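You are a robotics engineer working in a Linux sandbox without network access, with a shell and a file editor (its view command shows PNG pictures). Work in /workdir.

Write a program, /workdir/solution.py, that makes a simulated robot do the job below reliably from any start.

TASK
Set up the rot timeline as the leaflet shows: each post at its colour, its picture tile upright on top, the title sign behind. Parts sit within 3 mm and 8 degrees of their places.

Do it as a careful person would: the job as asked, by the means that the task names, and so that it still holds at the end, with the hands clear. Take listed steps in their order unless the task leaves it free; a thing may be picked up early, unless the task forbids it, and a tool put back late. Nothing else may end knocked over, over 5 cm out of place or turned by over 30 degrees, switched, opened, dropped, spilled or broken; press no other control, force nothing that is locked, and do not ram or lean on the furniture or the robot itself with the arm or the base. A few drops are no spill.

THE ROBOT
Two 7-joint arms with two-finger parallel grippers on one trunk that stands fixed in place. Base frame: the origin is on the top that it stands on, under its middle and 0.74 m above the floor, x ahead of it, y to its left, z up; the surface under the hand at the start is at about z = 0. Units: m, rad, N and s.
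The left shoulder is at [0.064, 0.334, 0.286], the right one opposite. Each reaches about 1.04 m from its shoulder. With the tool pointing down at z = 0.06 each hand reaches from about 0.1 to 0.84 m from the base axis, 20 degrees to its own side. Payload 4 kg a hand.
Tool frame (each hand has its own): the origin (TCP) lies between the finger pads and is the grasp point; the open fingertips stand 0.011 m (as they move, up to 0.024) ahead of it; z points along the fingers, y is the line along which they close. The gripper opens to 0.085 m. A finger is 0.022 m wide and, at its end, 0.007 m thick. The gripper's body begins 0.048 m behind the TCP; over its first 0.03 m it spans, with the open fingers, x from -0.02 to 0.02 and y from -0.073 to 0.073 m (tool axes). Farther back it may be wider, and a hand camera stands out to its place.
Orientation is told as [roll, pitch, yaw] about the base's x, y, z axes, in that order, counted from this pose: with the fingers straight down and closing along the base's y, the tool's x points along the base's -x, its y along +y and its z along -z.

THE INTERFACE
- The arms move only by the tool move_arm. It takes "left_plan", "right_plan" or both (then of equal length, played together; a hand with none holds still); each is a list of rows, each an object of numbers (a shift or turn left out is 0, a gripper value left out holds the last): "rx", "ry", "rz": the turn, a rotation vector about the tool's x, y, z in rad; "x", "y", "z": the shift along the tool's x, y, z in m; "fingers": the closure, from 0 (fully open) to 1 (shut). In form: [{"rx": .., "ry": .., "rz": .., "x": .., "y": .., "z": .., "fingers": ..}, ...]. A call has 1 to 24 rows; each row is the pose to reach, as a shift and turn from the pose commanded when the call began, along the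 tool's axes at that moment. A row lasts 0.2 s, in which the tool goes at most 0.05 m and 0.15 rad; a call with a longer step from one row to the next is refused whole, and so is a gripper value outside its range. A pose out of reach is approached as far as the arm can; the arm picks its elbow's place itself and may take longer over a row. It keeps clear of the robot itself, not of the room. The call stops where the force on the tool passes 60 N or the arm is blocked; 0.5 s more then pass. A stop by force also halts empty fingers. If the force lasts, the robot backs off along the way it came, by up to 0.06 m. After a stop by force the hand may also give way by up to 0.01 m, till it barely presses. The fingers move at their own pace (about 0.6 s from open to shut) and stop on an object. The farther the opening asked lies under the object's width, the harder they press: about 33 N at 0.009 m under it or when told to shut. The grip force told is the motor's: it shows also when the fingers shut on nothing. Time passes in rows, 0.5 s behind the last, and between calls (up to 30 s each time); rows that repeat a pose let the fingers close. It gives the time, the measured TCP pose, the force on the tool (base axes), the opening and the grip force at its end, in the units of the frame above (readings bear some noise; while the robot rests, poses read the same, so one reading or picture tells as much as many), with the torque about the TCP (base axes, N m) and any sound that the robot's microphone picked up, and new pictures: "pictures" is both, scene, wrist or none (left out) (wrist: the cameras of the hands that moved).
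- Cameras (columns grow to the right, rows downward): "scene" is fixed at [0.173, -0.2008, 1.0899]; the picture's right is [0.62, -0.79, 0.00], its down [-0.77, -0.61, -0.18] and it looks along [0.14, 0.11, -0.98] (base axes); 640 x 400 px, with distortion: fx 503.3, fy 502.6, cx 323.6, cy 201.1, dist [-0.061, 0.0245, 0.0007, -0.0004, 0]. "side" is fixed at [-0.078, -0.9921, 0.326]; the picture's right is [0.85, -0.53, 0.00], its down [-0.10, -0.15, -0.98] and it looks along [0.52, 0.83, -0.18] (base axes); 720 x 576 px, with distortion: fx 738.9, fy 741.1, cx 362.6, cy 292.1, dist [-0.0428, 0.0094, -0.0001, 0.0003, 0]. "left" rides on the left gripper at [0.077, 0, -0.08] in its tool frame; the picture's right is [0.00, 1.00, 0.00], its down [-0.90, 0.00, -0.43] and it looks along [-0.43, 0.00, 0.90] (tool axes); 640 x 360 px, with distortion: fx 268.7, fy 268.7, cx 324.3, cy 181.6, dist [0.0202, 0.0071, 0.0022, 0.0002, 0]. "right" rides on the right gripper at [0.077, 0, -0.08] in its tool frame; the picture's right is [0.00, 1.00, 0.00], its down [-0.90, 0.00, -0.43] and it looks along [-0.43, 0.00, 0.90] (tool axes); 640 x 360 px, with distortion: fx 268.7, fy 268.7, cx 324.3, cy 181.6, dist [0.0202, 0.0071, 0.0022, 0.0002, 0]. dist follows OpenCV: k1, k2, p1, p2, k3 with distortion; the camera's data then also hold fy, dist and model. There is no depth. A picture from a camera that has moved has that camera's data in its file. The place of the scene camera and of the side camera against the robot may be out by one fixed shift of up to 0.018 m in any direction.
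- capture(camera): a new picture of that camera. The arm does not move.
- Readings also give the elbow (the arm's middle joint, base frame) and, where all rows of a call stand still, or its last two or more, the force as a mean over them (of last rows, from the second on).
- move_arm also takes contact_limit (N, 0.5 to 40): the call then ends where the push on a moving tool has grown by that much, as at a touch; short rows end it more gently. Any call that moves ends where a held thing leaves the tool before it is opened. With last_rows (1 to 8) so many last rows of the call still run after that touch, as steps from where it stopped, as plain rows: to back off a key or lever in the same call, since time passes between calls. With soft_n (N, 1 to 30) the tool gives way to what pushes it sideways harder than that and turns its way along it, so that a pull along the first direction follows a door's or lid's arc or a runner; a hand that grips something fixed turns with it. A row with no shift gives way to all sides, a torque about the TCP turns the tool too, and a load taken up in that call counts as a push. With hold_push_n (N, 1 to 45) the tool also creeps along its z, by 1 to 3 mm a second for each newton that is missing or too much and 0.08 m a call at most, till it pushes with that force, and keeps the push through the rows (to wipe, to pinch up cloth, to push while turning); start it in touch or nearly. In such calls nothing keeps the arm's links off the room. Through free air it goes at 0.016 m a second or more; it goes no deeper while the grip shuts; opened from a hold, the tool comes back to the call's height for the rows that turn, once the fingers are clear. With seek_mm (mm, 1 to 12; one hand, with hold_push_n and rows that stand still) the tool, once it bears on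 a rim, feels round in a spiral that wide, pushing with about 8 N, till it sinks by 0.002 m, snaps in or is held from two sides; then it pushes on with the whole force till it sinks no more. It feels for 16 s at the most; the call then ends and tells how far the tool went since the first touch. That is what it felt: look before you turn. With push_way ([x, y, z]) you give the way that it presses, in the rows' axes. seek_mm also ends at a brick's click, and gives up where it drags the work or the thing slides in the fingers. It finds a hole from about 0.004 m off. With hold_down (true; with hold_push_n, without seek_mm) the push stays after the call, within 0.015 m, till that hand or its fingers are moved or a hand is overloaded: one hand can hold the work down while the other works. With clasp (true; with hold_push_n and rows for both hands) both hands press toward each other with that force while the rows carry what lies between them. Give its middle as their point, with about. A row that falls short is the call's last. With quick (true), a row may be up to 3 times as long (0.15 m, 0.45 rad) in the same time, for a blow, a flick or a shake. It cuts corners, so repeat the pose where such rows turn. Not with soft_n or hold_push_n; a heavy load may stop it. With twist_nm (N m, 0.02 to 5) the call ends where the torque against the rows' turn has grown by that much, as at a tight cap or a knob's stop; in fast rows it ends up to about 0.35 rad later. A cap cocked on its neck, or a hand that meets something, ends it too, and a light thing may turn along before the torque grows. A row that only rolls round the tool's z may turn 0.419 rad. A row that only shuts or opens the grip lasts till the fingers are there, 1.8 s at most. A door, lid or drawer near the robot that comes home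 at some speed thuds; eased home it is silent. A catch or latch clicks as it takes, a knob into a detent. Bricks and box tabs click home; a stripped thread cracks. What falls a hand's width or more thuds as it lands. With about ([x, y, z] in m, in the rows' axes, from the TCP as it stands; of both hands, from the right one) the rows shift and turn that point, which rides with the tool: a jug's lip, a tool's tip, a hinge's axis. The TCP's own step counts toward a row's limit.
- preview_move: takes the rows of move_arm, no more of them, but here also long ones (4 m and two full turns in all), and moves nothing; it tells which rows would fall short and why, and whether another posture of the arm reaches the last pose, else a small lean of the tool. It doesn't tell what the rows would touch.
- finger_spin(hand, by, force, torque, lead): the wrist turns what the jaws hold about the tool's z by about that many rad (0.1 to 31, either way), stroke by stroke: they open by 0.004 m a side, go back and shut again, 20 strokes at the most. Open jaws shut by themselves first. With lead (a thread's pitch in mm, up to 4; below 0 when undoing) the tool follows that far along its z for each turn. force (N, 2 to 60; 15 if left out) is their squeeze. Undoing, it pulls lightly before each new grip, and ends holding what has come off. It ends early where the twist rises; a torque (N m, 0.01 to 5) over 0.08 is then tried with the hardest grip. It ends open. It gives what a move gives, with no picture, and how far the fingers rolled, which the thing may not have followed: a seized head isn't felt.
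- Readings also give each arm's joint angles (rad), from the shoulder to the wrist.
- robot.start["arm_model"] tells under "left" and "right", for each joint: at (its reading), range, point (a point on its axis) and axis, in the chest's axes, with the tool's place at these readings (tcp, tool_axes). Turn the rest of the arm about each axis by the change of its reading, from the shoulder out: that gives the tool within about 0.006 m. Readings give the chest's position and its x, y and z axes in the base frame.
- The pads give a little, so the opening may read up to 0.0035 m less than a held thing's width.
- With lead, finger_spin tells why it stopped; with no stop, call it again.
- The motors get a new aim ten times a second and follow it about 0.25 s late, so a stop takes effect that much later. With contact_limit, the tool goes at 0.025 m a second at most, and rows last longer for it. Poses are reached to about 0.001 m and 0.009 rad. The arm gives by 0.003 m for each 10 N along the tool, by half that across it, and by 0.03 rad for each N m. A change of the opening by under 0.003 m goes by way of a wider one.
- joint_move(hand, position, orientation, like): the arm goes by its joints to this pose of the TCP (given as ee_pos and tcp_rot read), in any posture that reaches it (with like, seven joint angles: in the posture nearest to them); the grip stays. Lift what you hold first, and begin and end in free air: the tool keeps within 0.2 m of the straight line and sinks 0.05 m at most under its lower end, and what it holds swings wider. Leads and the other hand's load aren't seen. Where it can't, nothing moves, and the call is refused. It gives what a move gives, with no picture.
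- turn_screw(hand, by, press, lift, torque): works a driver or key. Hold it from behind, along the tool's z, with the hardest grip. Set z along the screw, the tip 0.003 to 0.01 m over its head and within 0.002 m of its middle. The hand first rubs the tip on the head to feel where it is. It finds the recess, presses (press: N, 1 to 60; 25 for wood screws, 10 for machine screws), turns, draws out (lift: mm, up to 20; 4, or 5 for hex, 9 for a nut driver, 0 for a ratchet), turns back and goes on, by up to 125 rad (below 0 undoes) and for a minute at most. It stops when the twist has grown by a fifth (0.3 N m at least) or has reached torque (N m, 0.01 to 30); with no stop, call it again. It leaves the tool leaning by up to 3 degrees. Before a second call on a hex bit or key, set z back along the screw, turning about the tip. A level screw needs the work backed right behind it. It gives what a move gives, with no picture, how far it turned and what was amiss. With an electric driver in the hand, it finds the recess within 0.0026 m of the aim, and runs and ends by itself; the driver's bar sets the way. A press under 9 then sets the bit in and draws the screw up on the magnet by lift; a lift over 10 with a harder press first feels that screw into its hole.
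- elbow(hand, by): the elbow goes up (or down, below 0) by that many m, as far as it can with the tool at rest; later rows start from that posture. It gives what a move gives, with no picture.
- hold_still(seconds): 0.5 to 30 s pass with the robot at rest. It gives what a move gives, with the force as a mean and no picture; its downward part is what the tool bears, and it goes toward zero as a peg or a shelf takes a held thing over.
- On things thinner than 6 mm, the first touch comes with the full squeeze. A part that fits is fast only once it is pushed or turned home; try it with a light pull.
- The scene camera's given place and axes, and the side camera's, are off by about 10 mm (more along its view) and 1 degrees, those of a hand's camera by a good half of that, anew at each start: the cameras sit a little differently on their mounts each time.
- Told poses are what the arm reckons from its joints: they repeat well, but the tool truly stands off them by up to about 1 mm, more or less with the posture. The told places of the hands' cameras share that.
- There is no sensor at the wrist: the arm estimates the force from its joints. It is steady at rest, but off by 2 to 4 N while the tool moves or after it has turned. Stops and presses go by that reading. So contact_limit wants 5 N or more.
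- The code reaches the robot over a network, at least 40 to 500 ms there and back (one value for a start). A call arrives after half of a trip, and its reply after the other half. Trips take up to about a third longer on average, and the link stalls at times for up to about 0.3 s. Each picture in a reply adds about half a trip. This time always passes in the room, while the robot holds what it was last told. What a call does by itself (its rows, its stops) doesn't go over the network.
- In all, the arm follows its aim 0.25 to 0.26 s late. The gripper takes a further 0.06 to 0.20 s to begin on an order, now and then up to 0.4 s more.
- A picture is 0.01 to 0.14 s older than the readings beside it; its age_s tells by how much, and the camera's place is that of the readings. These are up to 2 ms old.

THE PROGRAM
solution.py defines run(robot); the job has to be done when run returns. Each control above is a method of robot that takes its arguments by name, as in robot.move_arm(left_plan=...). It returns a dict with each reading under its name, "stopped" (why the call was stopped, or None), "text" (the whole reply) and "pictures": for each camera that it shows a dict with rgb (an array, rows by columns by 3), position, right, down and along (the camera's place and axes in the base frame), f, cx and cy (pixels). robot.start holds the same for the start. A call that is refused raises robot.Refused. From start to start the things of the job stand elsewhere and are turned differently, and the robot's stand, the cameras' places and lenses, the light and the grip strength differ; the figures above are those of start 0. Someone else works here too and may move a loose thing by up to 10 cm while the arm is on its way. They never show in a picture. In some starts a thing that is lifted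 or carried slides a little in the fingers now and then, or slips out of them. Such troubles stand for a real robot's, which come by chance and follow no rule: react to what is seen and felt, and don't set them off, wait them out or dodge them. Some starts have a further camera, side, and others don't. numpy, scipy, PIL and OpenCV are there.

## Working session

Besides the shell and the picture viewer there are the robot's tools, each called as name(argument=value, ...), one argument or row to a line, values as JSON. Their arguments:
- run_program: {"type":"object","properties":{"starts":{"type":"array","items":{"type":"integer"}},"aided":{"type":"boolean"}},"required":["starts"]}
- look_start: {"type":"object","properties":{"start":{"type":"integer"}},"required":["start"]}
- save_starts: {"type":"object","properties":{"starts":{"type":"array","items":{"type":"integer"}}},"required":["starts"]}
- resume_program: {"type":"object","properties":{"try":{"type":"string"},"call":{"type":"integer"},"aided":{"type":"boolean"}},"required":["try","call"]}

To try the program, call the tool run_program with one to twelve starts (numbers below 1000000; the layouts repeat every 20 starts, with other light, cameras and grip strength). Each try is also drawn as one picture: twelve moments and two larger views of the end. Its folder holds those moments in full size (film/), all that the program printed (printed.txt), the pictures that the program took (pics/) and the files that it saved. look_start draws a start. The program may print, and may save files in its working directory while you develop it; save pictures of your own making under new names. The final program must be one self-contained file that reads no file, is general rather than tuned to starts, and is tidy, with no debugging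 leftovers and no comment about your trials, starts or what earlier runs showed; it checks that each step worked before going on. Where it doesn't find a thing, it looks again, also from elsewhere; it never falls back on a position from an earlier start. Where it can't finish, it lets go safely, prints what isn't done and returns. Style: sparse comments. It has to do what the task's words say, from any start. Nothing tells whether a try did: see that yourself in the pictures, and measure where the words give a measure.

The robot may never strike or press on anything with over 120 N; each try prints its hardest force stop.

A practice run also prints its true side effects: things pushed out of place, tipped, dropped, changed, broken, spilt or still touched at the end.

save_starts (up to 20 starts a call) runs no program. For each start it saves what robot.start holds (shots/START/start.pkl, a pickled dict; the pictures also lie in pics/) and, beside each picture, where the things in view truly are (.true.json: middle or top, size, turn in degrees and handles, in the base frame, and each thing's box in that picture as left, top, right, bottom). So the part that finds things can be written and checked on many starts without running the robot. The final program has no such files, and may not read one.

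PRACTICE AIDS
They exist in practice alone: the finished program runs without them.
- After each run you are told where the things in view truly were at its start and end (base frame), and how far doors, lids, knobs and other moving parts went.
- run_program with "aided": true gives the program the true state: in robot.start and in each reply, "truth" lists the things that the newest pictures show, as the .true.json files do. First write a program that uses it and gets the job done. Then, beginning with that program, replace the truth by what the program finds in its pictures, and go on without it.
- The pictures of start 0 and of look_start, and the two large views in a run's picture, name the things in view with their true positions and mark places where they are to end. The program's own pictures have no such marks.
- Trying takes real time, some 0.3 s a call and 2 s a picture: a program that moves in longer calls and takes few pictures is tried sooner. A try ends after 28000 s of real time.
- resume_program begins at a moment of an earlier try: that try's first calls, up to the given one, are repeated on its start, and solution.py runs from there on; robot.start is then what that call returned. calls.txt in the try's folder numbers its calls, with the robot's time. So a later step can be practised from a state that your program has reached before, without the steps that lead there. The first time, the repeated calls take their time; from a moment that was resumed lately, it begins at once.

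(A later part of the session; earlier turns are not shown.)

```bash
cd /workdir && sed -n 1,430p src/d_job.py
```

```text
# ---------------------------------------------------------------- the job

LANE = 110
NUDGES = [(0, 0), (0, 0), (0, 0.8), (0, -0.8), (0.8, 0), (-0.8, 0), (0.8, 0.8), (-0.8, -0.8), (-0.8, 0.8), (0.8, -0.8),
          (0, 1.7), (0, -1.7), (1.7, 0), (-1.7, 0), (0, 2.6), (0, -2.6)]
SHOWS = 0.2  # the least rating of a part that is really there
TRIES = 8


def top_grips(part, aside=0):
    """Tool poses, in the part's frame, that hold its two faces from above."""
    height = part.tall + {'post': 2, 'tile': 1, 'sign': -26}[part.kind]
    return [pointing(yaw, 0, aside, height) for yaw in (90, 270)]


def other_grips(part):
    """(use, tool pose in the part's frame, width held) for a part that does not stand upright."""
    x, y, z = np.eye(3)

    def grip(point, way, closing, span, deep):
        for side in (closing, -closing):
            yield axes(np.cross(side, way), side, way, np.array(point) + way * (deep - fingertips(span))), span

    grips = []
    for s in (1, -1):
        if part.kind == 'tile':
            grips += [('pass', *g) for g in grip((0, 0, 20), s * x, y, 40, 1.2)]
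            grips += [('lay', *g) for g in grip((0, 0, 20), s * x, z, 40, 1.2)]
            grips += [('lay', *g) for way in (y, z) for g in grip((0, 0, 20), s * way, x, 3, -4)]
        if part.kind == 'post':
            for height in np.arange(part.tall - 38, 9, -14):
                grips += [('pass', *g) for g in grip((0, 0, height), s * x, y, 14, 5)]
                grips += [('lay', *g) for g in grip((0, 0, height), s * y, x, 14, 5)]
            grips += [('lay', *g) for g in grip((0, 0, part.tall - 8), s * x, y, 48, 5)]
            grips += [('lay', *g) for g in grip((0, 14 * s, part.tall - 8), -s * y, x, 14, 8)]
            grips += [('lay', *g) for g in grip((0, 0, 0), z, (x if s > 0 else y), 14, 20)]
    return grips


class Job:
    def __init__(self, robot):
        self.robot = robot
        self.left, self.right = self.arms = Arm(robot, 'left'), Arm(robot, 'right')
        self.active = self.right
        self.posts = [Part('post', i) for i in range(6)]
        self.tiles = [Part('tile', i) for i in range(6)]
        self.sign = Part('sign')
        self.parts = self.posts + self.tiles + [self.sign]
        self.base, self.board, self.leaflet = Body(BASE, None, BASE_MARKS), Body(TABLE + BOARD + CLEATS), Body(LEAFLET)
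        self.fixtures = [self.board, self.base, self.leaflet, Body(MAST, at())]
        self.spotted, self.pattern, self.unsure, self.upset, self.stuck = None, None, [], False, False

    # -------- what is where

    def known(self, left_out=None):
        return [p for p in self.parts if p.pose is not None and not p.lost and p is not left_out]

    def around(self, left_out=None):
        return [body for body in self.fixtures if body is not left_out] + self.known(left_out)

    def on_board(self, pose):
        return (inv(self.board.pose) @ pose)[:3, 3]

    def seat(self, part):
        if part.kind == 'post':
            return self.base.pose @ at(0, STATIONS[part.index], BASE_TOP - part.depth)
        if part.kind == 'sign':
            return self.base.pose @ at(*SIGN_SLOT, BASE_TOP - part.depth)
        post = self.posts[part.index]
        return self.facing(post.pose) @ at(z=post.tall - part.depth)

    def facing(self, pose):
        """Of a part's two like ways round, the one that agrees with the base."""
        return pose if pose[:3, 0] @ self.base.pose[:3, 0] > 0 else pose @ spun(z=np.pi)

    def sits(self, part, within):
        middle = at(z=part.tall / 2)
        off = inv(self.seat(part) @ middle) @ self.facing(part.pose) @ middle
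        return norm(off[:3, 3]) < within and norm(turn_of(off)) < 7 * DEG

    def guesses(self, part, views, point, reach, apart):
        """Likely poses of a loose part within reach of a point, with their scores."""
        others = self.known(part)
        label = Body([BASE_MARKS[6 + part.index]], self.base.pose)
        twins = [p for p in others if p.index == part.index or (p is self.sign and part.index == 5)]
        poses = np.concatenate([resting_poses(part, point, reach, self.fixtures[:2], 40000 + 600 * int(reach)),
                                resting_poses(part, point, reach, self.fixtures[:2] + others, 20000)])
        poses = poses[np.all([norm((poses - p.pose) @ [0, 0, p.tall / 2, 1], axis=1) > 12 for p in others], 0)]
        finds = Evidence(part, views, [label] + twins, others).guesses(poses, apart, 8)
        return [(pose, score) for pose, score in finds if min(part.gap(p, pose)[0] for p in others + self.fixtures) > -6]

    # -------- moving clear of things

    def other(self, arm):
        return self.right if arm is self.left else self.left

    def clearance(self, arm, poses, width, bodies, sagging=False):
        hand = hand_body(width)
        gaps = [hand.gap(body, poses).min() for body in bodies]
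        if arm.held:
            poses = at(z=-sagging * arm.held.slack) @ poses @ arm.grip
            gaps += [arm.held.gap(body, poses).min() for body in bodies]
        return min(gaps)

    def leg(self, arm, start, end):
        """The two poses raised to the lowest height at which the way between them is clear, or None."""
        bodies = self.around(arm.held) + self.unsure + [self.other(arm).body()]
        for z in [*np.arange(max(start[2, 3], end[2, 3]), CEILING, 6), CEILING]:
            ends = arm.lifted(start, z), arm.lifted(end, z)
            if self.clearance(arm, np.r_[ends[:1], arm.path(*ends, 8)], arm.width, bodies, True) > 6:
                return ends

    def route(self, arm, goal, via=()):
        """Poses that lead to a goal by some points on the board, or else by the open lane; None if no way is clear."""
        def over(point, pose):
            return at(*((self.board.pose @ at(*point))[:3, 3] - pose[:3, 3])) @ pose

        for stops in ([over(point, goal) for point in via],
                      [over((LANE, self.on_board(pose)[1]), goal) for pose in (arm.pose, goal)],
                      [over((LANE, 0), pose) for pose in (arm.pose, goal)]):
            route = [arm.pose]
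            for stop in stops + [goal]:
                route += self.leg(arm, route[-1], stop) or ()
            if len(route) == 2 * len(stops) + 3:
                return route[1:] + [goal]

    def travel(self, arm, goal, via=()):
        route = self.route(arm, goal, via)
        if not route:
            raise Trouble(f'no clear way for the {arm.side} hand')
        for pose in route:
            arm.move(pose)

    def park(self, arm):
        def away():
            return norm((arm.pose - arm.rest)[:3, 3]) > 20

        if away() and not arm.wound_up():
            with suppress(Trouble):
                self.travel(arm, arm.rest)
        if away() or arm.wound_up():
            arm.unfold()

    def use(self, arm):
        self.park(self.other(arm))
        if arm.wound_up() and not arm.held:
            arm.unfold()
        self.active = arm
        return arm

    def arm_for(self, point):
        across = self.on_board(at(*point))[1]
        return self.active if abs(across) < 180 else self.left if across > 0 else self.right

    def watch(self, arm, point, yaw, distance, aside=(0, 0)):
        """A picture of a point from above, as near as the things round it allow."""
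        self.use(arm)
        x, y, z = self.on_board(at(*point)) + [*aside, 0]
        wish = self.board.pose @ pointing(yaw * arm.sign, x, y, z) @ at(0.22 * distance - 77, 0, 80 - distance)
        wish = raised(wish, min(wish[2, 3], CEILING))
        retreat = self.board.pose @ at(LANE, self.on_board(wish)[1], CEILING)
        for share in np.linspace(0, 1, 26):
            goal = at(*(share * (retreat - wish)[:3, 3])) @ wish
            twist = arm.attitude(goal)[2]
            goal = goal @ spun(z=twist - np.clip(twist, -2.3, 2.3))
            column = np.array([raised(goal, z) for z in np.linspace(goal[2, 3], CEILING, 6)])
            if arm.reaches(goal, 20) and self.clearance(arm, column, arm.width, self.around() + self.unsure) > 10:
                break
        with suppress(OutOfReach):
            self.travel(arm, goal)
        return arm.look()

    def circle(self, point, distance):
        """Pictures of a point from four sides."""
        arm, out = self.use(self.arm_for(point)), 0.5 * min(distance, 250)
        arm.open(10)
        return [self.watch(arm, point, yaw, distance, aside) for yaw, aside in
                ((90, (-out, 0)), (90, (out, 0)), (180, (0, out)), (180, (0, -out)))]

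    # -------- getting to know the table

    def place_kit(self, pose):
        """Takes the board to be at this pose, with all that stands on it."""
        for part in self.parts:
            if part.pose is not None:
                part.pose = pose @ inv(self.board.pose) @ part.pose
        self.base.pose = self.board.pose = pose

    def scene(self):
        return View(self.robot.capture(camera='scene')['pictures']['scene'])

    def find_base(self):
        scene = self.scene()
        score, pose = spot_base(scene, at(350), 400, range(-90, 91, 3), 4)
        if score > 0.6:
            self.spotted = spot_base(scene, pose, 10, range(-3, 4), 2)[1] @ BOARD_MIDDLE
            self.pattern = top_view(scene, self.spotted, BOARD_HALF, 3)
        for arm, y in ((self.left, 200), (self.left, 0), (self.right, 200)):
            if score > 0.6:
                break
            arm.go(arm.mirrored(180, 300, y, CEILING))
            score, pose = spot_base(arm.look(), at(300, y * arm.sign), 300, range(-90, 91, 3), 4)
            arm.go(arm.rest)
        if score <= 0.6:
            raise Trouble('the base is not to be seen')
        self.place_kit(pose)
        self.leaflet.pose = pose

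    def follow_kit(self):
        """Looks whether the board has been moved, and measures it anew if so."""
        if self.spotted is None:
            return
        for arm in self.arms:
            if not arm.held:
                self.park(arm)
        score, pose = spot(self.scene(), self.pattern, BOARD_HALF, 3, self.spotted, 120, range(-20, 21))
        before, move = self.board.pose, inv(self.spotted) @ pose
        if score < 0.42 or (norm(move[:3, 3]) < 5 and norm(turn_of(move)) < 0.5 * DEG):
            return
        self.place_kit(before @ BOARD_MIDDLE @ move @ inv(BOARD_MIDDLE))
        views = [self.watch(self.active, (self.base.pose @ at(0, y))[:3, 3], 90, 320, (-30, 0)) for y in (80, -80)]
        if align(views, self.base, self.known(), (4, 4, 0.1), (0.01, 0.01, 1.5)) > 0.5:
            self.spotted, before = pose, self.base.pose
        self.place_kit(before)

    def calibrate(self, arm):
        """Finds how the hand's camera sits, and the base's exact pose, from three sides."""
        for height in (170, 190, 210):
            views, sightings = [], []
            for yaw, x, y in ((90, 20, 110), (90, 20, -60), (180, 0, 0)):
                self.use(arm).move(self.board.pose @ arm.mirrored(yaw, x, y, height))
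                view = arm.look()
                base = Body(BASE, spot_base(view, self.base.pose, 50, range(-5, 6), 2)[1], BASE_MARKS)
                align([view], base, [], (3, 3, 7), 1, (0, 0, BASE_TOP))
                if align([view], base, [], 2, 0.5, (0, 0, BASE_TOP)) > 0.6:
                    views.append(view)
                    sightings.append(base.pose)
            if len(views) == 3:
                mount, pose, miss = hand_eye(views, sightings)
                if miss < 1:
                    views[2].pose = views[2].told @ mount
                    arm.mount, arm.gains = mount, arm.gains * balance(views[2], pose)
                    self.base.pose = self.board.pose = self.leaflet.pose = pose
                    return
        raise Trouble(f'the {arm.side} camera does not make out the base')

    def survey(self, arm, parts, sites, stops):
        """Tells which part stands at which site of a rack."""
        views = []
        for stop in stops:
            self.travel(self.use(arm), self.board.pose @ arm.mirrored(90, *stop))
            views.append(arm.look())
        sites = np.array([self.board.pose @ at(*site) for site in sites])
        poses = np.concatenate(sites[:, None] @ frame(RNG.normal(size=(60, 3)) * [1, 1, 0.5]))
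        scores = np.array([[Evidence(part, [view]).rate(poses) for view in views] for part in parts])
        scores = scores.reshape(len(parts), len(views), len(sites), -1).max((1, 3))
        for i, j in zip(*linear_sum_assignment(-scores)):
            parts[i].pose = sites[j]

    def begin(self):
        for arm in (self.right, self.left):
            arm.unfold()
            arm.open(18)
        self.find_base()
        self.calibrate(self.right)
        self.sign.pose = self.board.pose @ at(*SIGN_SITE)
        self.survey(self.right, self.tiles, TILE_SITES, [(125, 300, 130), (125, 400, 130), (40, 400, 130), (40, 300, 130)])
        self.calibrate(self.left)
        self.survey(self.left, self.posts, POST_SITES, [(85, 300, 200), (85, 380, 200)])

    # -------- looking at a part

    def turn_upright(self, part, views):
        """Of the four ways that a tile can be turned in its plane, takes the one that its picture shows."""
        others = self.around(part)
        views = [v for v in views if abs(apply(inv(part.pose), v.pose[None, :3, 3])[0, 0]) > 30]
        if part.picture is None:
            if views and part.pose[2, 2] > 0.98:
                part.picture = tile_picture(views[0], part.pose, others)
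            return
        turns = [part.pose @ at(z=20) @ spun(x=k * np.pi / 2) @ at(z=-20) for k in range(4)]
        part.pose = max(turns, key=lambda t: sum(likeness(part.picture, tile_picture(v, t, others)) for v in views))

    def sight(self, part):
        """Measures an upright part where it is thought to be, from a second side if need be; False if not there."""
        before = part.pose = self.facing(part.pose)
        arm, side = self.arm_for(part.point(0)), -1 if self.on_board(before)[0] > 85 else 1
        distance, looks = {'post': (125, [[0], [40]]), 'tile': (125, [[65], [-65]]),
                           'sign': (170, [[60, -60], [90, -40]])}[part.kind]
        for asides in looks:
            views = [self.watch(arm, part.point(part.tall), 90, distance, (side * x, 0)) for x in asides]
            share = align(views, part, self.around(part), (1.5, 1.5, 1), (1, 2.5, 1), (0, 0, 5))
            rating = Evidence(part, views).rate(part.pose[None])[0]
            if share > 0.5 and share + rating > 0.85:
                if part.kind == 'tile':
                    self.turn_upright(part, views)
                return True
            part.pose = before
        return False

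    def examine(self, part, point):
        """Measures a part that lies near a point in any attitude; False if it is not there."""
        others, pivot = self.around(part), (0, 0, part.tall / 2)
        views, fits = self.circle(point, 120 + part.tall), []
        for part.pose, score in self.guesses(part, views, point, 15 + part.tall / 3, 20):
            if score > SHOWS:
                align(views, part, others, 2, 4, pivot)
                fits.append((align(views, part, others, 1, 2, pivot), score, part.pose))
        if not fits:
            return False
        share, _, pose = max(fits, key=lambda fit: fit[0] + fit[1] / 2)
        if share < 0.56:
            return False
        part.pose = levelled(pose, pivot)
        if part.kind == 'tile':
            self.turn_upright(part, views)
        return True

    def search(self, part, last):
        points = apply(self.board.pose, sheet([0, 130], np.arange(-375, 376, 150)).reshape(-1, 3))
        for point in [last, *points[np.argsort(norm(points - last, axis=1))]]:
            point = np.r_[point[:2], 20]
            for pose, score in self.guesses(part, self.circle(point, 190 + part.tall), point, 110, 50)[:2]:
                if score > SHOWS and self.examine(part, (pose @ at(z=part.tall / 2))[:3, 3]):
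                    return True

    def find(self, part):
        """Searches for a part, first where it was last known; the hands keep above all that it may take up."""
        part.lost = self.upset = True
        space = [block(70, 0, 420, 920, 0, BASE_TOP + part.tall)]
        if part.kind == 'tile':
            space += [block(0, y, 30, 60, 0, 16 + post.tall + part.tall) for y, post in zip(STATIONS, self.posts)]
        self.unsure = [Body(space, self.board.pose)]
        last = inv(self.board.pose) @ part.pose
        try:
            self.follow_kit()
            self.unsure[0].pose = self.board.pose
            part.lost = not self.search(part, part.point(part.tall / 2))
        finally:
            self.unsure = []
            if part.lost:
                part.pose = self.board.pose @ last
        if part.lost:
            raise Impasse(f'the {part.name} is not to be found')

    def locate(self, part):
        if part.lost or part.pose[2, 2] < 0.98 or not self.sight(part):
            part.done = False
            self.find(part)

    # -------- handling

    def choose_grip(self, part):
        """The best way to take a part as it is now, if any: (arm, use, tool pose, grip, width held, opening)."""
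        grips = [('place', grip, part.thick) for aside in (0, -13, 13) for grip in top_grips(part, aside)]
        grips += other_grips(part)
        choices = []
        for (use, grip, span), arm in itertools.product(grips, self.arms):
            swings = [(a, 0) for a in (10, -10, 20, -20, 40, -40) if use != 'place']
            leans = [(0, a) for a in (0.6, 1.3, 2.4) if use == 'place']
            for swing, lean in [(0, 0)] + leans + swings:
                tips = at(z=fingertips(span) - 3)
                turned = grip @ tips @ spun(y=swing * DEG) @ inv(tips) @ at(z=-abs(swing) / 8)
                tool = at(*part.point(0)) @ spun(y=lean * DEG) @ at(*-part.point(0)) @ part.pose @ turned
                slant = norm(arm.attitude(tool)[0]) / DEG
                good_for = 'lay' if swing else use
                if slant > 55 or not (arm.reaches(tool) and arm.reaches(tool @ at(z=-part.standoff))):
                    continue
                for spare in (16, 8):
                    way_in = tool @ frame(np.linspace(0, part.standoff, 6)[:, None] * [0, 0, -1])
                    ground = self.clearance(arm, way_in, span + spare, self.fixtures)
                    room = self.clearance(arm, way_in, span + spare, self.known(part))
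                    cost = ({'place': 0, 'pass': 60, 'lay': 150}[good_for] + slant + abs(swing) + 2 * lean
                            + 30 * (arm is not self.active) + 5 * arm.strain(tool) + abs(spare - 16 + 8 * (span == 40))
                            + 4 * max(0, 4 - room) + 20 * max(0, -ground) + 2 * abs(grip[1, 3])
                            + RNG.uniform(0, 10) * part.failures)
                    if room > (0.5 if use == 'place' else 4) and ground > -2:
                        choices.append((cost, arm, good_for, tool, inv(turned), span, span + spare))
        return choices and min(choices, key=lambda choice: choice[0])[1:]

    def seize(self, arm, part, tool, grip, span):
        """Closes the fingers on a part and checks that they hold it."""
        arm.open(0)
        if abs(arm.width - span) > 1 + span / 10:
            arm.open(span + 16)
            raise Trouble(f'the grip on the {part.name} is not right')
        off = inv(arm.pose) @ tool
        arm.held, arm.span = part, span
        arm.grip = frame(off[:3, 3] * [1, 0, 1], turn_of(off) * [0, 1, 0]) @ grip

    def let_go(self, arm, spare=12):
        """Lets the part come to rest between slack fingers, then opens them and draws back."""
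        part, arm.held = arm.held, None
        arm.open(arm.span + 3.2)
        self.robot.hold_still(seconds=1)
        arm.open(arm.span + spare)
        arm.shift(-part.standoff * arm.pose[:3, 2])

    def grasp(self, part, arm, tool, grip, span, opening):
        by_edges = part.kind == 'tile' and span == part.wide
        self.use(arm).open(opening)
        self.travel(arm, tool @ at(z=-part.standoff))
        for ahead, step in ((-10, 4), (-5, 3)) if by_edges else ((-3, 4), (0, 3)):
            if arm.go(tool @ at(z=ahead), step, touch=10):
                break
        else:
            if by_edges:
                arm.go(tool @ at(z=6), 1, touch=5, turning=False)
        x, y, z = (inv(tool) @ arm.pose)[:3, 3]
        if norm([x, y, min(z, 0)]) > 4:
            raise Trouble(f'the hand met something on its way to the {part.name}')
        self.seize(arm, part, tool @ at(z=min(z, 1) * by_edges), grip, span)

    def drag(self, part):
        """Draws a part that no grip suits into the open, pressing on it with the shut fingertips."""
        middle, heights = part.point(part.tall / 2), apply(part.pose, part.corners())[..., 2]
        arm, others, choices = self.arm_for(middle), self.around(part), []
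        room = Body([block(0, 0, 70, 70, 4, 60), block(0, 0, 200, 200, 60, 300)])
        for heading in range(0, 360, 30):
            way = 50 * (self.board.pose @ spun(z=heading * DEG))[:3, 0]
            slides = frame(np.outer([0.2, 0.5, 1], way) + [0, 0, 2])
            if min(part.gap(body, slides @ part.pose).min() for body in others) < -1:
                continue
            end = at(*(middle + way)[:2], heights.min())
            merit = min(room.gap(body, end)[0] for body in others) - norm(self.on_board(end)[:2] - [LANE, 0]) / 10
            for yaw, lean in itertools.product(range(0, 360, 45), (0, 15, 30)):
                tool = (frame(middle + [0, 0, part.thick / 2 + 3], np.cross([0, 0, lean * DEG], way / 50))
                        @ pointing(yaw, 0, 0, fingertips(0)))
```

```bash
cd /workdir && sed -n 431,1000p src/d_job.py
```

```text
                sweep = np.r_[slides, [at(z=z) for z in (0, 20, 40, 60)]] @ tool
                if (all(map(arm.reaches, sweep)) and self.clearance(arm, sweep, 0, self.known(part)) > 4
                        and self.clearance(arm, sweep, 0, self.fixtures) > -1):
                    cost = lean + 5 * arm.strain(tool) - 2 * merit + RNG.uniform(0, 4) * part.failures
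                    choices.append((cost, tool, way))
        if not choices:
            raise Impasse(f'the {part.name} is hemmed in')
        _, tool, way = min(choices, key=lambda choice: choice[0])
        self.use(arm).open(0)
        self.travel(arm, raised(tool, heights.max() + 45))
        arm.go(at(z=-10) @ tool, 2, touch=5)
        part.pose, part.lost = at(*way) @ part.pose, True
        arm.wipe(way, 6)
        arm.shift((0, 0, 40))

    def hand_over(self, giver):
        """Passes a part that was lifted lying down to the other hand, which takes it by its top."""
        part, taker = giver.held, self.other(giver)
        across = np.array([0, -giver.sign, 0])
        way, up = (across - [0, 0, 1]) / 2 ** 0.5, (across + [0, 0, 1]) / 2 ** 0.5
        own = inv(giver.grip)[:3, 2] * [1, 1, 0]
        own /= norm(own)
        pose = (self.board.pose @ axes(way, up, np.cross(way, up), (LANE + 20, 0, 120))
                @ inv(axes(own, (0, 0, 1), np.cross(own, (0, 0, 1)), (0, 0, part.tall))))
        self.travel(giver, pose @ inv(giver.grip))
        grip = min(top_grips(part), key=lambda g: abs(taker.attitude(part.pose @ g)[2]))
        tool = part.pose @ grip
        taker.open(part.thick + 16)
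        self.travel(taker, tool @ at(z=-60))
        giver.open(0)
        if taker.go(tool @ at(z=-4), 4, touch=8) or taker.go(tool, 3, touch=8):
            raise Trouble(f'the hands met while passing the {part.name}')
        self.seize(taker, part, tool, inv(grip), part.thick)
        self.let_go(giver, 14)
        giver.shift(-20 * giver.pose[:3, 2])
        return self.use(taker)

    def lay_down(self, arm):
        """Puts a part on the open board, as flat as the grip allows, for a better grip."""
        part = arm.held
        tool_way, face = inv(arm.grip)[:3, 2], np.array([1.0, 0, 0])
        face *= 1 if face @ tool_way > 0 else -1
        apart = np.arccos(np.clip(face @ tool_way, -1, 1))
        axis = np.cross(tool_way, face)
        down = Rotation.from_rotvec(axis / (norm(axis) + 1e-9) * min(apart, 40 * DEG)).apply(tool_way)
        tilted = frame(turn=Rotation.align_vectors([[0, 0, -1]], [down])[0].as_rotvec()) @ at(z=-part.tall / 2)
        choices = []
        for yaw, y in itertools.product(range(0, 360, 30), (0, 80, -80)):
            pose = self.board.pose @ at(LANE + 15, y) @ spun(z=yaw * DEG) @ tilted
            pose = at(z=BOARD_TOP + 12 - apply(pose, part.corners())[..., 2].min()) @ pose
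            tool = pose @ inv(arm.grip)
            leaves = arm.reaches(raised(tool @ at(z=-part.standoff), 180))
            if leaves and arm.reaches(tool) and self.clearance(arm, tool, arm.width, self.around(part)) > 4:
                choices.append((abs(y) / 100 + abs(pose[0, 2]) + arm.strain(tool) / 10, tool))
        for _, tool in sorted(choices, key=lambda choice: choice[0]):
            if self.route(arm, tool):
                with suppress(OutOfReach):
                    self.travel(arm, tool)
                break
        self.put_down(arm)

    def put_down(self, arm):
        part = arm.held
        arm.shift((0, 0, -3 - apply(part.pose, part.corners())[..., 2].min()), 2, touch=5)
        part.lost = True
        self.let_go(arm, 30)

    def carry(self, arm, hover):
        """Takes the held part along the open lane to a pose, whichever way round is easier for the arm."""
        part = arm.held
        arm.grip = min((arm.grip, arm.grip @ spun(z=np.pi)), key=lambda grip: arm.strain(hover @ inv(grip)))
        tool = hover @ inv(arm.grip) @ at(x=-40 * (part.kind == 'tile'))
        here, there = self.on_board(arm.pose)[1], self.on_board(tool)[1]
        lane = 85 if abs(here) > 200 and part is not self.sign else LANE
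        self.travel(arm, tool, [(lane, here), (LANE, there)] if abs(here - there) > 60 else ())

    def aim(self, arm):
        """Brings the held part near its seat and measures both there; False if the seat is not seen."""
        part = arm.held
        self.carry(arm, self.seat(part) @ (at(24, 0, part.depth + 15) if part is self.sign else at(z=part.depth + 26)))
        view = arm.look()
        slide = {'post': (0.4, 4), 'tile': (0.4, 0.3), 'sign': (1.5, 8)}[part.kind]
        align([view], part, [], (0.5, *slide), (0.25, 0.3, 0.2), (0, 0, part.tall - 10))
        arm.grip = inv(arm.pose) @ part.pose
        if part.kind == 'tile':
            holder = self.posts[part.index]
            mark = Part('post', part.index)
            shift, turn, pivot = (1, 1, 0.5), (0.3, 0.3, 1.5), (0, 0, holder.tall)
        else:
            holder = self.base
            mark = Body(BASE, None, BASE_MARKS[-1:] if part is self.sign else BASE_MARKS)
            shift, turn, pivot = (1.5, 1.5, 0.6), (0.1, 0.1, 0.3), (0, self.on_board(part.pose)[1], BASE_TOP)
        mark.pose = holder.pose
        share = align([view], mark, self.around(holder), shift, turn, pivot)
        if share > 0.6:
            holder.pose = mark.pose
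        return share > 0.45

    def lower(self, arm, rim, depth):
        """Lowers the held part until it touches; tells how far its foot then is under the rim."""
        part = arm.held
        for height, step in ((8, 4), (4, 4), (-depth - 4, 1.5)):
            if arm.go(rim @ at(z=height) @ inv(arm.grip), step, touch=6, turning=height > 0):
                break
        return rim[2, 3] - part.pose[2, 3]

    def sink(self, arm, seat, depth):
        """Sets the held part into an opening, feeling round for it if need be, and lets go; False if it won't go in."""
        part = arm.held
        rim = frame((seat @ at(z=depth))[:3, 3], turn_of(seat) * [0, 0, 1])
        self.travel(arm, rim @ at(z=9 + part.slack) @ inv(arm.grip))
        for attempt, (x, y) in enumerate(NUDGES):
            sunk = self.lower(arm, rim @ at(x, y), depth)
            if sunk > (9 if part is self.sign and attempt == 0 else 3.5):
                if sunk < depth - 1.5:
                    arm.shift((0, 0, sunk - depth - 3), 1.5, touch=10)
                part.pose = raised(part.pose, seat[2, 3])
                self.let_go(arm)
                return True
            arm.shift((0, 0, 12 + 8 * (attempt == 0)))
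            if attempt == 0:
                # A touch beside the opening tells how far the part has slid in the fingers.
                arm.shift(-(4.5 if part.kind == 'tile' else 8) * rim[:3, 0])
                arm.shift((0, 0, -24), 1.5, touch=7)
                arm.grip = inv(arm.pose) @ raised(part.pose, rim[2, 3])
                arm.shift((0, 0, 12))
        return False

    def insert(self, arm):
        part = arm.held
        for _ in range(2):
            if self.aim(arm) and self.sink(arm, self.seat(part), part.depth):
                return
            self.follow_kit()
        if part.kind == 'tile':
            self.posts[part.index].done = False
        raise Trouble(f'the {part.name} does not go in')

    def put_back(self, arm):
        """Frees the hand: the sign goes back into its rack, anything else onto the board."""
        arm.shift((0, 0, np.clip(CEILING - arm.pose[2, 3], 0, 15)))
        if arm.held is self.sign:
            site = self.board.pose @ at(*SIGN_SITE)
            self.carry(self.use(arm), site @ at(z=55))
            self.sink(arm, site, SIGN_RACK_TOP - SIGN_SITE[2])
        if arm.held:
            self.lay_down(self.use(arm))

    def withdraw(self):
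        """After a step that failed, draws the hands back and puts down what they hold."""
        if not self.stuck:
            return
        for arm in sorted(self.arms, key=lambda arm: arm.held is not None):
            if arm.held:
                self.put_back(arm)
            elif arm.pose[2, 3] < 190:
                arm.shift(-50 * arm.pose[:3, 2])
        self.stuck = False

    def bring(self, part):
        """Takes a part one step nearer to sitting in its seat."""
        choice = part.misses < 3 and self.choose_grip(part)
        if not choice and not part.put_off:
            raise Impasse(f'the {part.name} has to wait for more room')
        part.misses = part.misses + 1 if choice else 0
        if not choice:
            self.drag(part)
            return
        arm, use, *how = choice
        seated = use == 'place' and norm((part.pose - self.seat(part))[:3, 3]) < 2.5
        self.grasp(part, arm, *how)
        if seated:
            arm.go(raised(self.seat(part), part.pose[2, 3]) @ inv(arm.grip), 1)
        else:
            arm.shift((0, 0, 18 + part.slack), 8)
        part.misses = 0
        if seated:
            self.let_go(arm)
        elif use == 'lay':
            self.lay_down(arm)
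        else:
            self.insert(self.hand_over(arm) if use == 'pass' else arm)

    def set_up(self, part):
        """Brings a part to its seat and sees that it sits there; of a part that is done, sees that it still stands."""
        for tries_left in range(TRIES, -1, -1):
            try:
                self.withdraw()
                self.locate(part)
                if part.kind == 'tile' and not self.posts[part.index].done:
                    return
                # The tall sign can lean far in its slot, so it is worth setting straight more often.
                within = 1.9 if part is self.sign and tries_left > 1 else 2.5
                part.done = self.sits(part, within + 0.7 * part.done)
                if part.done or not tries_left or part.failures > 2 * TRIES:
                    return
                self.bring(part)
            except (Trouble, self.robot.Refused) as trouble:
                print(trouble)
                self.stuck = self.upset = True
                part.failures += 1
                if isinstance(trouble, Impasse):
                    part.put_off = True
                    return

    def build(self):
        """Sets up the posts, the tiles and the sign in turn. Looks over what stands after an upset and at the end."""
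        for _ in range(9):
            groups = [[part for part in group if not part.done] for group in (self.posts, self.tiles, [self.sign])]
            self.upset = sum(groups, []) == [self.sign]
            for part in next(filter(None, groups), []):
                self.set_up(part)
            for part in self.parts if self.upset else []:
                if part.done and not (part.kind == 'post' and self.tiles[part.index].done):
                    self.set_up(part)

    def finish(self):
        for _ in range(3):
            try:
                self.withdraw()
                for arm in self.arms:
                    self.park(arm)
                return
            except (Trouble, self.robot.Refused) as trouble:
                print(trouble)
                self.stuck = True
        for arm in self.arms:
            if arm.held:
                self.put_down(arm)


def run(robot):
    job = Job(robot)
    try:
        job.begin()
        job.build()
    except (Trouble, robot.Refused) as trouble:
        print(trouble)
    job.finish()
    missing = [part.name for part in job.parts if not part.done]
    print('not done: ' + ', '.join(missing) if missing else 'the timeline is set up')
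```

```bash
cd /workdir && ls runs/017_start83 runs/017_start83/film | head -50; cat runs/017_start83/printed.txt | tail -30; grep -n "blue tile" runs/017_start83/debug.txt | head -40; cat dev/harness.py; cat dev/exp_hard.py; cat dev/logs.py
```

```text
runs/017_start83:
calls.txt
debug.txt
film
film.png
log.pkl
pics
printed.txt
solution.py

runs/017_start83/film:
00_0s.png
01_43s.png
02_93s.png
03_181s.png
04_284s.png
05_437s.png
06_586s.png
07_704s.png
08_861s.png
09_1084s.png
10_1304s.png
11_1517s.png
the blue post was dropped on purpose
the yellow tile was dropped on purpose
the red tile was dropped on purpose
the purple tile was dropped on purpose
the blue tile was dropped on purpose
the timeline is set up
cpu 166 calls 863 time 1517.3
1148:[671 1200] == set_up blue tile 
1149:[671 1200] == sight blue tile 
1155:[677 1212]    align blue tile q 0.88 [-0.02 -0.26 -0.5 ] [-0.26 -0.94 -0.14] true d=[-0.97 -0.53  0.5 ] yaw -90.0 tilt 0
1159:[677 1212] == bring blue tile 
1168:[684 1223] == insert right blue tile
1173:[688 1229] HARD blue tile 20.99468944857052
1176:[690 1232] TROUBLE the blue tile was dropped on purpose
1177:[690 1232] == find blue tile 
1199:[706 1261] == examine blue tile  
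1217:[719 1286]    align blue tile q 0.82 [-0.25 -0.8  -0.72] [ 0.38 -0.23  0.01] true d=[-1.14 -1.11  0.12] yaw -172.0 tilt 90
1218:[719 1286]    align blue tile q 0.82 [-0. -0. -0.] [ 0. -0.  0.] true d=[-1.14 -1.11  0.12] yaw -172.0 tilt 90
1219:[719 1286]    align blue tile q 0.82 [ 0.12 -0.47 -0.71] [-0.37  0.7  -0.72] true d=[-1.15 -1.11  0.12] yaw -172.0 tilt 90
1220:[719 1286]    align blue tile q 0.82 [ 0.  0. -0.] [0.   0.01 0.01] true d=[-1.14 -1.11  0.12] yaw -172.0 tilt 90
1221:[719 1286]    align blue tile q 0.81 [ 0.66 -0.41 -5.95] [ 3.45 -8.49 -0.67] true d=[-1.14 -1.11  0.1 ] yaw -172.0 tilt 90
1222:[719 1286]    align blue tile q 0.82 [ 0.   -0.   -0.02] [-0.01 -0.02  0.  ] true d=[-1.14 -1.11  0.12] yaw -172.0 tilt 90
1223:[719 1286]    align blue tile q 0.26 [ 6.28 -1.39  0.85] [ -1.11 -18.89 -11.81] true d=[ 1.19 -1.44 -6.63] yaw -172.0 tilt 90
1224:[719 1286]    align blue tile q 0.42 [ 2.36 -1.08  0.61] [ 6.44 -8.61  3.42] true d=[-0.99 -1.03 -5.15] yaw -172.0 tilt 90
1225:[719 1286]    align blue tile q 0.30 [-2.73 -2.78 -0.13] [ 0.73  5.33 -5.2 ] true d=[-20.62  21.99  -8.47] yaw -172.0 tilt 90
1226:[719 1286]    align blue tile q 0.31 [-0.11  0.   -0.03] [ 0.03  0.35 -0.38] true d=[-20.66  21.89  -8.46] yaw -172.0 tilt 90
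1245:[719 1286] == bring blue tile 
1246:[719 1286] == drag blue tile 
1253:[725 1310] == find blue tile 
1276:[742 1336] == examine blue tile  
1294:[755 1360]    align blue tile q 0.81 [-0.22 -0.86 -0.48] [ 0.17 -0.11  1.22] true d=[-1.34 -1.48  0.2 ] yaw 23.0 tilt 90
1295:[755 1360]    align blue tile q 0.81 [-0. -0. -0.] [0.01 0.   0.01] true d=[-1.34 -1.47  0.21] yaw 23.0 tilt 90
1296:[755 1360]    align blue tile q 0.81 [ 0.29 -0.1  -0.82] [-0.08  0.51  0.32] true d=[-1.34 -1.47  0.21] yaw 23.0 tilt 90
1297:[755 1360]    align blue tile q 0.81 [ 0. -0.  0.] [0. 0. 0.] true d=[-1.34 -1.47  0.21] yaw 23.0 tilt 90
1298:[755 1360]    align blue tile q 0.81 [-0.91  0.27 -6.02] [-3.14  9.52 -0.71] true d=[-1.34 -1.48  0.18] yaw 23.0 tilt 90
1299:[755 1360]    align blue tile q 0.81 [-0.01  0.   -0.02] [-0.04  0.03 -0.01] true d=[-1.34 -1.47  0.2 ] yaw 23.0 tilt 90
1300:[755 1360]    align blue tile q 0.81 [ 0.68 -0.26 -5.36] [ 3.83 -8.4  -1.34] true d=[-1.34 -1.48  0.19] yaw 23.0 tilt 90
1301:[755 1360]    align blue tile q 0.81 [ 0.   -0.   -0.02] [ 0.05 -0.02 -0.01] true d=[-1.34 -1.47  0.21] yaw 23.0 tilt 90
1302:[755 1360]    align blue tile q 0.81 [-0.54 -0.65  5.3 ] [  0.5  -13.65   2.69] true d=[-1.37 -1.47  0.25] yaw 23.0 tilt 90
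1303:[755 1360]    align blue tile q 0.81 [-0.02  0.    0.04] [-0.09 -0.05 -0.02] true d=[-1.34 -1.47  0.21] yaw 23.0 tilt 90
1304:[755 1360]    align blue tile q 0.25 [-3.2  -0.68 -0.78] [-1.28  8.62 -3.06] true d=[-26.21  15.7  -10.62] yaw 23.0 tilt 90
1305:[755 1360]    align blue tile q 0.27 [-0.55  2.25 -0.24] [-2.39  1.63  1.29] true d=[-26.95  14.8  -12.63] yaw 23.0 tilt 90
1306:[755 1360]    align blue tile q 0.27 [ 2.57 -0.75  0.81] [  4.24  -2.7  -11.38] true d=[11.16  5.22  1.78] yaw 23.0 tilt 90
1307:[755 1360]    align blue tile q 0.27 [ 0.26  0.15 -0.02] [ 0.19 -0.33  0.21] true d=[10.98  5.01  1.66] yaw 23.0 tilt 90
1326:[755 1360] == bring blue tile 
1335:[762 1383] == insert right blue tile
1338:[765 1386]    align blue tile q 0.74 [-0.18  0.12 -0.2 ] [-0.26 -0.06  0.03] true d=[-0.43 -1.48  1.02] yaw -101.0 tilt 90


# ================================================================ DEV HARNESS (not part of the solution)
import pickle, time, traceback, sys
np.set_printoptions(precision=2, suppress=True, linewidth=200)
_TIL=['apple core','carton','shirt','tin can','bottle','cracked cup']
class _Rec:
    def __init__(s,robot):
        s.r=robot; s.Refused=robot.Refused; s.start=robot.start; s.f=open('log.pkl','wb'); s.n=0; s.truth={}; s.t=0; s.keep('start',{},robot.start)
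    def keep(s,name,kw,r):
        d=dict(r); d['pictures']={k:{**p,'rgb':cv2.imencode('.webp',np.ascontiguousarray(p['rgb']),[cv2.IMWRITE_WEBP_QUALITY,101])[1]} for k,p in (r.get('pictures') or {}).items()}
        pickle.dump((name,kw,d),s.f); s.f.flush(); s.note(r)
    def note(s,r):
        s.t=r.get('time_s',s.t)
        if r.get('pictures'): s.truth={t['name']:t for t in r.get('truth') or []}
    def __getattr__(s,name):
        def call(**kw):
            if s.n>_MAXCALLS: raise SystemError('dev call limit')
            if name in('elbow','joint_move'): _p('      ',name,kw['hand'])
            r=getattr(s.r,name)(**kw); s.n+=1; s.keep(name,kw,r); return r
        return call
_R=None; _MAXCALLS=1500
_DBG=None
def _p(*a): print(f'[{_R.n} {_R.t:.0f}]',*a,file=_DBG,flush=True)
def tname_(part): return _TIL[part.index]+' tile' if part.kind=='tile' else part.name
def _true(part):
    t=_R.truth.get(_TIL[part.index]+' tile' if part.kind=='tile' else part.name)
    return t and f"true d={np.array(t['centre'])*1000-part.point(part.tall/2)} yaw {t.get('yaw')} tilt {t.get('tilt')}"
def _wrap(owner,name,after=None,before=None):
    f=getattr(owner,name) if owner else globals()[name]
    def g(*a,**k):
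        b=before and before(*a,**k); r=f(*a,**k)
        if after: after(r,b,*a,**k)
        return r
    setattr(owner,name,g) if owner else globals().__setitem__(name,g)
def _al(r,b,views,body,others,shift,turn,pivot=(0,0,0)):
    D=inv(b@at(*pivot))@body.pose@at(*pivot)
    _p('   align',getattr(body,'name','base'),f'q {r:.2f}',D[:3,3],turn_of(D)/DEG,_true(body) if isinstance(body,Part) else '')
_wrap(None,'align',_al,lambda v,b,*a,**k:b.pose.copy())
def _go(r,b,arm,goal,step=35,touch=None,turning=True,**o):
    e=arm.pose[:3,3]-goal[:3,3]; a=turn_of(arm.pose@inv(goal))*1000
    _p('      go',arm.side[0],goal[:3,3].round(1),'err',e.round(1),a.round(0),'touch' if r else '','q',np.array(arm.joints).round(1),'w',round(arm.width,1))
_wrap(Arm,'go',_go)
_wrap(Arm,'open',lambda r,b,arm,w:_p('      open',arm.side[0],w,'->',round(arm.width,1)))
_wrap(None,'hand_eye',lambda r,b,*a:_p('mount',r[0][:3,3],turn_of(r[0])/DEG,'base',r[1][:2,3],round(turn_of(r[1])[2]/DEG,2),'rms',round(r[2],2)))
_wrap(None,'spot',lambda r,b,*a:_p('   spot',round(r[0],2),r[1][:2,3]))
_wrap(None,'linear_sum_assignment',lambda r,b,a:_p('survey',r[1],'\n',-a))
_wrap(Evidence,'guesses',lambda r,b,e,*a:[_p('   guess',round(sc,2),(P@at(z=e.part.tall/2))[:3,3].round(),'up',P[:3,2],'n',P[:3,0]) for P,sc in r])
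_wrap(Evidence,'rate',lambda r,b,e,poses,*a:len(poses)==1 and _p('   rate',r))
_wrap(None,'likeness',lambda r,b,*a:_p('   likeness',round(float(r),2)))
_wrap(Job,'choose_grip',lambda r,b,*a:r and _p('grip',r[0].side,r[1],r[2][:3,3],r[2][:3,2],r[4:]))
for _n in 'set_up bring drag sight find examine hand_over lay_down insert put_back follow_kit'.split():
    _wrap(Job,_n,(lambda n:lambda r,b,*a:n in('sight','examine','set_up') and _p(n,'->',r))(_n),(lambda n:lambda j,*a:_p('==',n,*[getattr(x,'name',getattr(x,'side','')) for x in a],n=='insert' and a[0].held.name or ''))(_n))
_wrap(Job,'lower',lambda r,b,*a:_p('sunk',round(r,1)))
_wrap(Job,'sits',lambda r,b,j,p,w:_R.truth and tname_(p) in _R.truth and sys._getframe(2).f_code.co_name=='set_up' and _p('sits',r,(inv(j.seat(p))@j.facing(p.pose)@at(z=p.tall/2))[:3,3]-[0,0,p.tall/2]))
def _sc(r,b,j,arm):
    s,P=spot(j.scene(),j.pattern,BOARD_HALF,3,j.spotted,120,range(-20,21)); _p('   scenecheck',round(s,2),(inv(j.spotted)@P)[:2,3].round())
_SCENE=False
_wrap(Job,'aim',lambda *a:_SCENE and _sc(*a))
_T0=Trouble.__init__
def _ti(s,m): _T0(s,m); _p('TROUBLE',m)
Trouble.__init__=_ti
_DROPS={}; _SEED=0
_play=Arm.play
def _drop_play(arm,rows,**o):
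    part=arm.held; plan=part and _DROPS.get(part.name)
    if not plan or 'x' not in rows[0] or o: return _play(arm,rows,**o)
    far=[1000*norm([r['x'],r['y'],r['z']]) for r in rows]
    if far[-1]<plan[0]: plan[0]-=far[-1]; return _play(arm,rows,**o)
    k=max(0,next(i for i,f in enumerate(far) if f>=plan[0])-2); plan.pop(0); grip=arm.grip; p0=arm.pose; arm.held=None; part.lost=True
    _play(arm,[dict(r,fingers=1-(arm.span+6)/85) if i>=k else r for i,r in enumerate(rows[:k+4])]); part.pose=p0@at(*[1000*rows[min(k+2,len(rows)-1)][c] for c in 'xyz'])@grip; arm.open(0)
    raise Trouble(f'the {part.name} was dropped on purpose')
Arm.play=_drop_play
def _rng(robot): return np.random.default_rng(int(robot.start['pictures']['scene']['rgb'].astype(int).sum())+_SEED)
_run=run
def run(robot):
    global _R,_DBG
    off=type(robot).__name__ in('Fake','Replay'); _DBG=robot.out if off else open('debug.txt','w')
    _R=robot if off else _Rec(robot); t=time.process_time()
    try: globals().get('experiment',_run)(_R)
    except Exception: print(traceback.format_exc()[-500:])
    print('cpu',round(time.process_time()-t),'calls',_R.n,'time',_R.t)
_FORCE_DRAG=0.5
def experiment(robot):
    """drops on the last stretch to the seat"""
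    g=_rng(robot); aim=Job.aim; todo={COLOURS[i]+' tile' for i in g.permutation(6)[:4]}|{COLOURS[i]+' post' for i in g.permutation(6)[:1]}
    def hard(job,arm):
        part=arm.held
        if part.name in todo:
            todo.remove(part.name); P=job.seat(part)@at(z=part.depth+26); x=g.uniform(0,90); job.carry(arm,P@at(x,0,0))
            _p('HARD',part.name,x); arm.held=None; part.lost=True; arm.open(arm.span+6); arm.open(0)
            if g.random()<_FORCE_DRAG: part.misses=3; part.put_off=True
            raise Trouble(f'the {part.name} was dropped on purpose')
        return aim(job,arm)
    Job.aim=hard
    _run(robot)
from lib import *
def load(run):
    out=[]
    with open(f'/workdir/runs/{run}/log.pkl','rb') as f:
        while True:
            try: out.append(pickle.load(f))
            except Exception: break
    return out
def pic(rec):
    (k,p),=[(k,p) for k,p in rec[2]['pictures'].items()][:1]
    return k,{**p,'rgb':cv2.imdecode(p['rgb'],1)}
import re
TIL=['apple core','carton','shirt','tin can','bottle','cracked cup']
def tname(p): return TIL[p.index]+' tile' if p.kind=='tile' else p.name
class Log:
    """views and true poses of a logged run"""
    def __init__(s,run):
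        s.L=load(run); s.txt=open(f'/workdir/runs/{run}/debug.txt').read(); s.mount={}; s.base={}; s.gains={}
        for m in re.finditer(r'\[(\d+) \d+\] mount \[(.*?)\] \[(.*?)\] base \[(.*?)\] (\S+)',s.txt):
            i=int(m[1]); k,p=pic(s.L[i]); f=lambda t:np.array(t.split(),float)
            s.mount[k]=frame(f(m[2]),f(m[3])*DEG); s.base[k]=at(*f(m[4]))@spun(z=float(m[5])*DEG); s.gains[k]=balance(View(p,s.mount[k]),s.base[k])
    def view(s,i):
        k,p=pic(s.L[i]); j=i
        while k+'_ee_pos' not in s.L[j][2]: j-=1
        r=s.L[j][2]; v=View(p,s.mount[k],hand_body(1000*r[k+'_opening'],tool_of(r,k)),s.gains[k]); v.side=k; return v
    def truth(s,i): return {t['name']:t for t in s.L[i][2].get('truth') or []}
    def caps(s): return [i for i,r in enumerate(s.L) if r[0]=='capture' and r[1]['camera']!='scene']
```

```bash
cd /workdir && sed -n 1148,1420p runs/017_start83/debug.txt | grep -v "  go \|align\|guess" | cut -c1-170
```

```text
[671 1200] == set_up blue tile 
[671 1200] == sight blue tile 
[677 1212]    rate [0.5]
[677 1212] sight -> True
[677 1212] sits False [  48.42 -215.47 -110.93]
[677 1212] == bring blue tile 
[677 1212] grip right place [ 335.62 -264.37   54.49] [ 0.02 -0.   -1.  ] (3, 19)
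[678 1214]       open r 19 -> 18.9
[683 1222]       open r 0 -> 2.7
[684 1223] == insert right blue tile
[688 1229] HARD blue tile 20.99468944857052
[689 1231]       open r 9 -> 9.9
[690 1232]       open r 0 -> 0.0
[690 1232] TROUBLE the blue tile was dropped on purpose
[690 1232] == find blue tile 
[690 1232] == follow_kit 
[693 1237]    spot 0.73 [358.02  95.19]
[694 1240]       open r 10 -> 9.9
[706 1261] == examine blue tile  
[707 1268]       open r 10 -> 9.9
[719 1286]    likeness 0.72
[719 1286]    likeness 0.84
[719 1286]    likeness 0.81
[719 1286]    likeness 0.77
[719 1286]    likeness 0.66
[719 1286]    likeness 0.36
[719 1286]    likeness 0.41
[719 1286]    likeness 0.03
[719 1286]    likeness 0.17
[719 1286]    likeness -0.22
[719 1286]    likeness -0.23
[719 1286]    likeness -0.44
[719 1286]    likeness 0.25
[719 1286]    likeness 0.2
[719 1286]    likeness 0.2
[719 1286]    likeness 0.23
[719 1286] examine -> True
[719 1286] sits False [  22.06  -74.21 -117.44]
[719 1286] == bring blue tile 
[719 1286] == drag blue tile 
[720 1295]       open r 0 -> 0.0
[725 1310] == find blue tile 
[725 1310] == follow_kit 
[728 1314]    spot 0.73 [358.02  95.19]
[729 1317]       open r 10 -> 9.9
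[730 1320]        elbow right
[742 1336] == examine blue tile  
[743 1343]       open r 10 -> 9.9
[755 1360]    likeness 0.72
[755 1360]    likeness 0.82
[755 1360]    likeness 0.8
[755 1360]    likeness 0.74
[755 1360]    likeness 0.66
[755 1360]    likeness 0.33
[755 1360]    likeness 0.34
[755 1360]    likeness -0.04
[755 1360]    likeness 0.18
[755 1360]    likeness -0.2
[755 1360]    likeness -0.2
[755 1360]    likeness -0.47
[755 1360]    likeness 0.26
[755 1360]    likeness 0.23
[755 1360]    likeness 0.29
[755 1360]    likeness 0.19
[755 1360] examine -> True
[755 1360] sits False [  22.22  -70.85 -117.54]
[755 1360] == bring blue tile 
[755 1360] grip right place [ 313.06 -119.53   48.76] [-0.04 -0.   -1.  ] (3, 19)
[756 1372]       open r 19 -> 18.9
[761 1381]       open r 0 -> 2.7
[762 1383] == insert right blue tile
[770 1394] sunk 12.0
[771 1396]       open r 6.2 -> 5.1
[773 1399]       open r 15 -> 15.3
[774 1400] == sight blue tile 
[777 1402]    rate [0.54]
[777 1402]    likeness 0.74
[777 1402]    likeness 0.54
[777 1402]    likeness -0.03
[777 1402]    likeness 0.18
[777 1402] sight -> True
[777 1402] sits True [ 0.84  0.46 -0.42]
[777 1402] set_up -> None
[777 1402] == set_up green tile 
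[777 1402] == sight green tile 
[780 1407]    rate [0.58]
[780 1407]    likeness 0.97
[780 1407]    likeness -0.24
[780 1407]    likeness 0.52
[780 1407]    likeness -0.17
[780 1407] sight -> True
[780 1407] sits True [ 0.51  1.39 -1.08]
[780 1407] set_up -> None
[780 1407] == set_up yellow tile 
[780 1407] == sight yellow tile 
[783 1410]    rate [0.49]
[783 1410]    likeness 0.99
[783 1410]    likeness 0.59
[783 1410]    likeness 0.22
[783 1410]    likeness 0.48
[783 1410] sight -> True
[783 1410] sits True [ 1.17 -0.06 -1.61]
[783 1410] set_up -> None
[783 1410] == set_up orange tile 
[783 1410] == sight orange tile 
[786 1413]    rate [0.53]
[786 1413]    likeness 0.95
[786 1413]    likeness 0.41
[786 1413]    likeness 0.09
[786 1413]    likeness 0.34
[786 1413] sight -> True
[786 1413] sits True [ 1.01  0.33 -0.98]
[786 1413] set_up -> None
[786 1413] == set_up red tile 
[786 1413] == sight red tile 
[789 1416]    rate [0.65]
[789 1416]    likeness 0.96
[789 1416]    likeness 0.39
[789 1416]    likeness 0.38
[789 1416]    likeness 0.32
[789 1416] sight -> True
[789 1416] sits True [ 1.34  1.02 -1.54]
[789 1416] set_up -> None
[789 1416] == set_up purple tile 
[789 1416] == sight purple tile 
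[792 1418]    rate [0.39]
[792 1418]    likeness 0.96
[792 1418]    likeness 0.11
```

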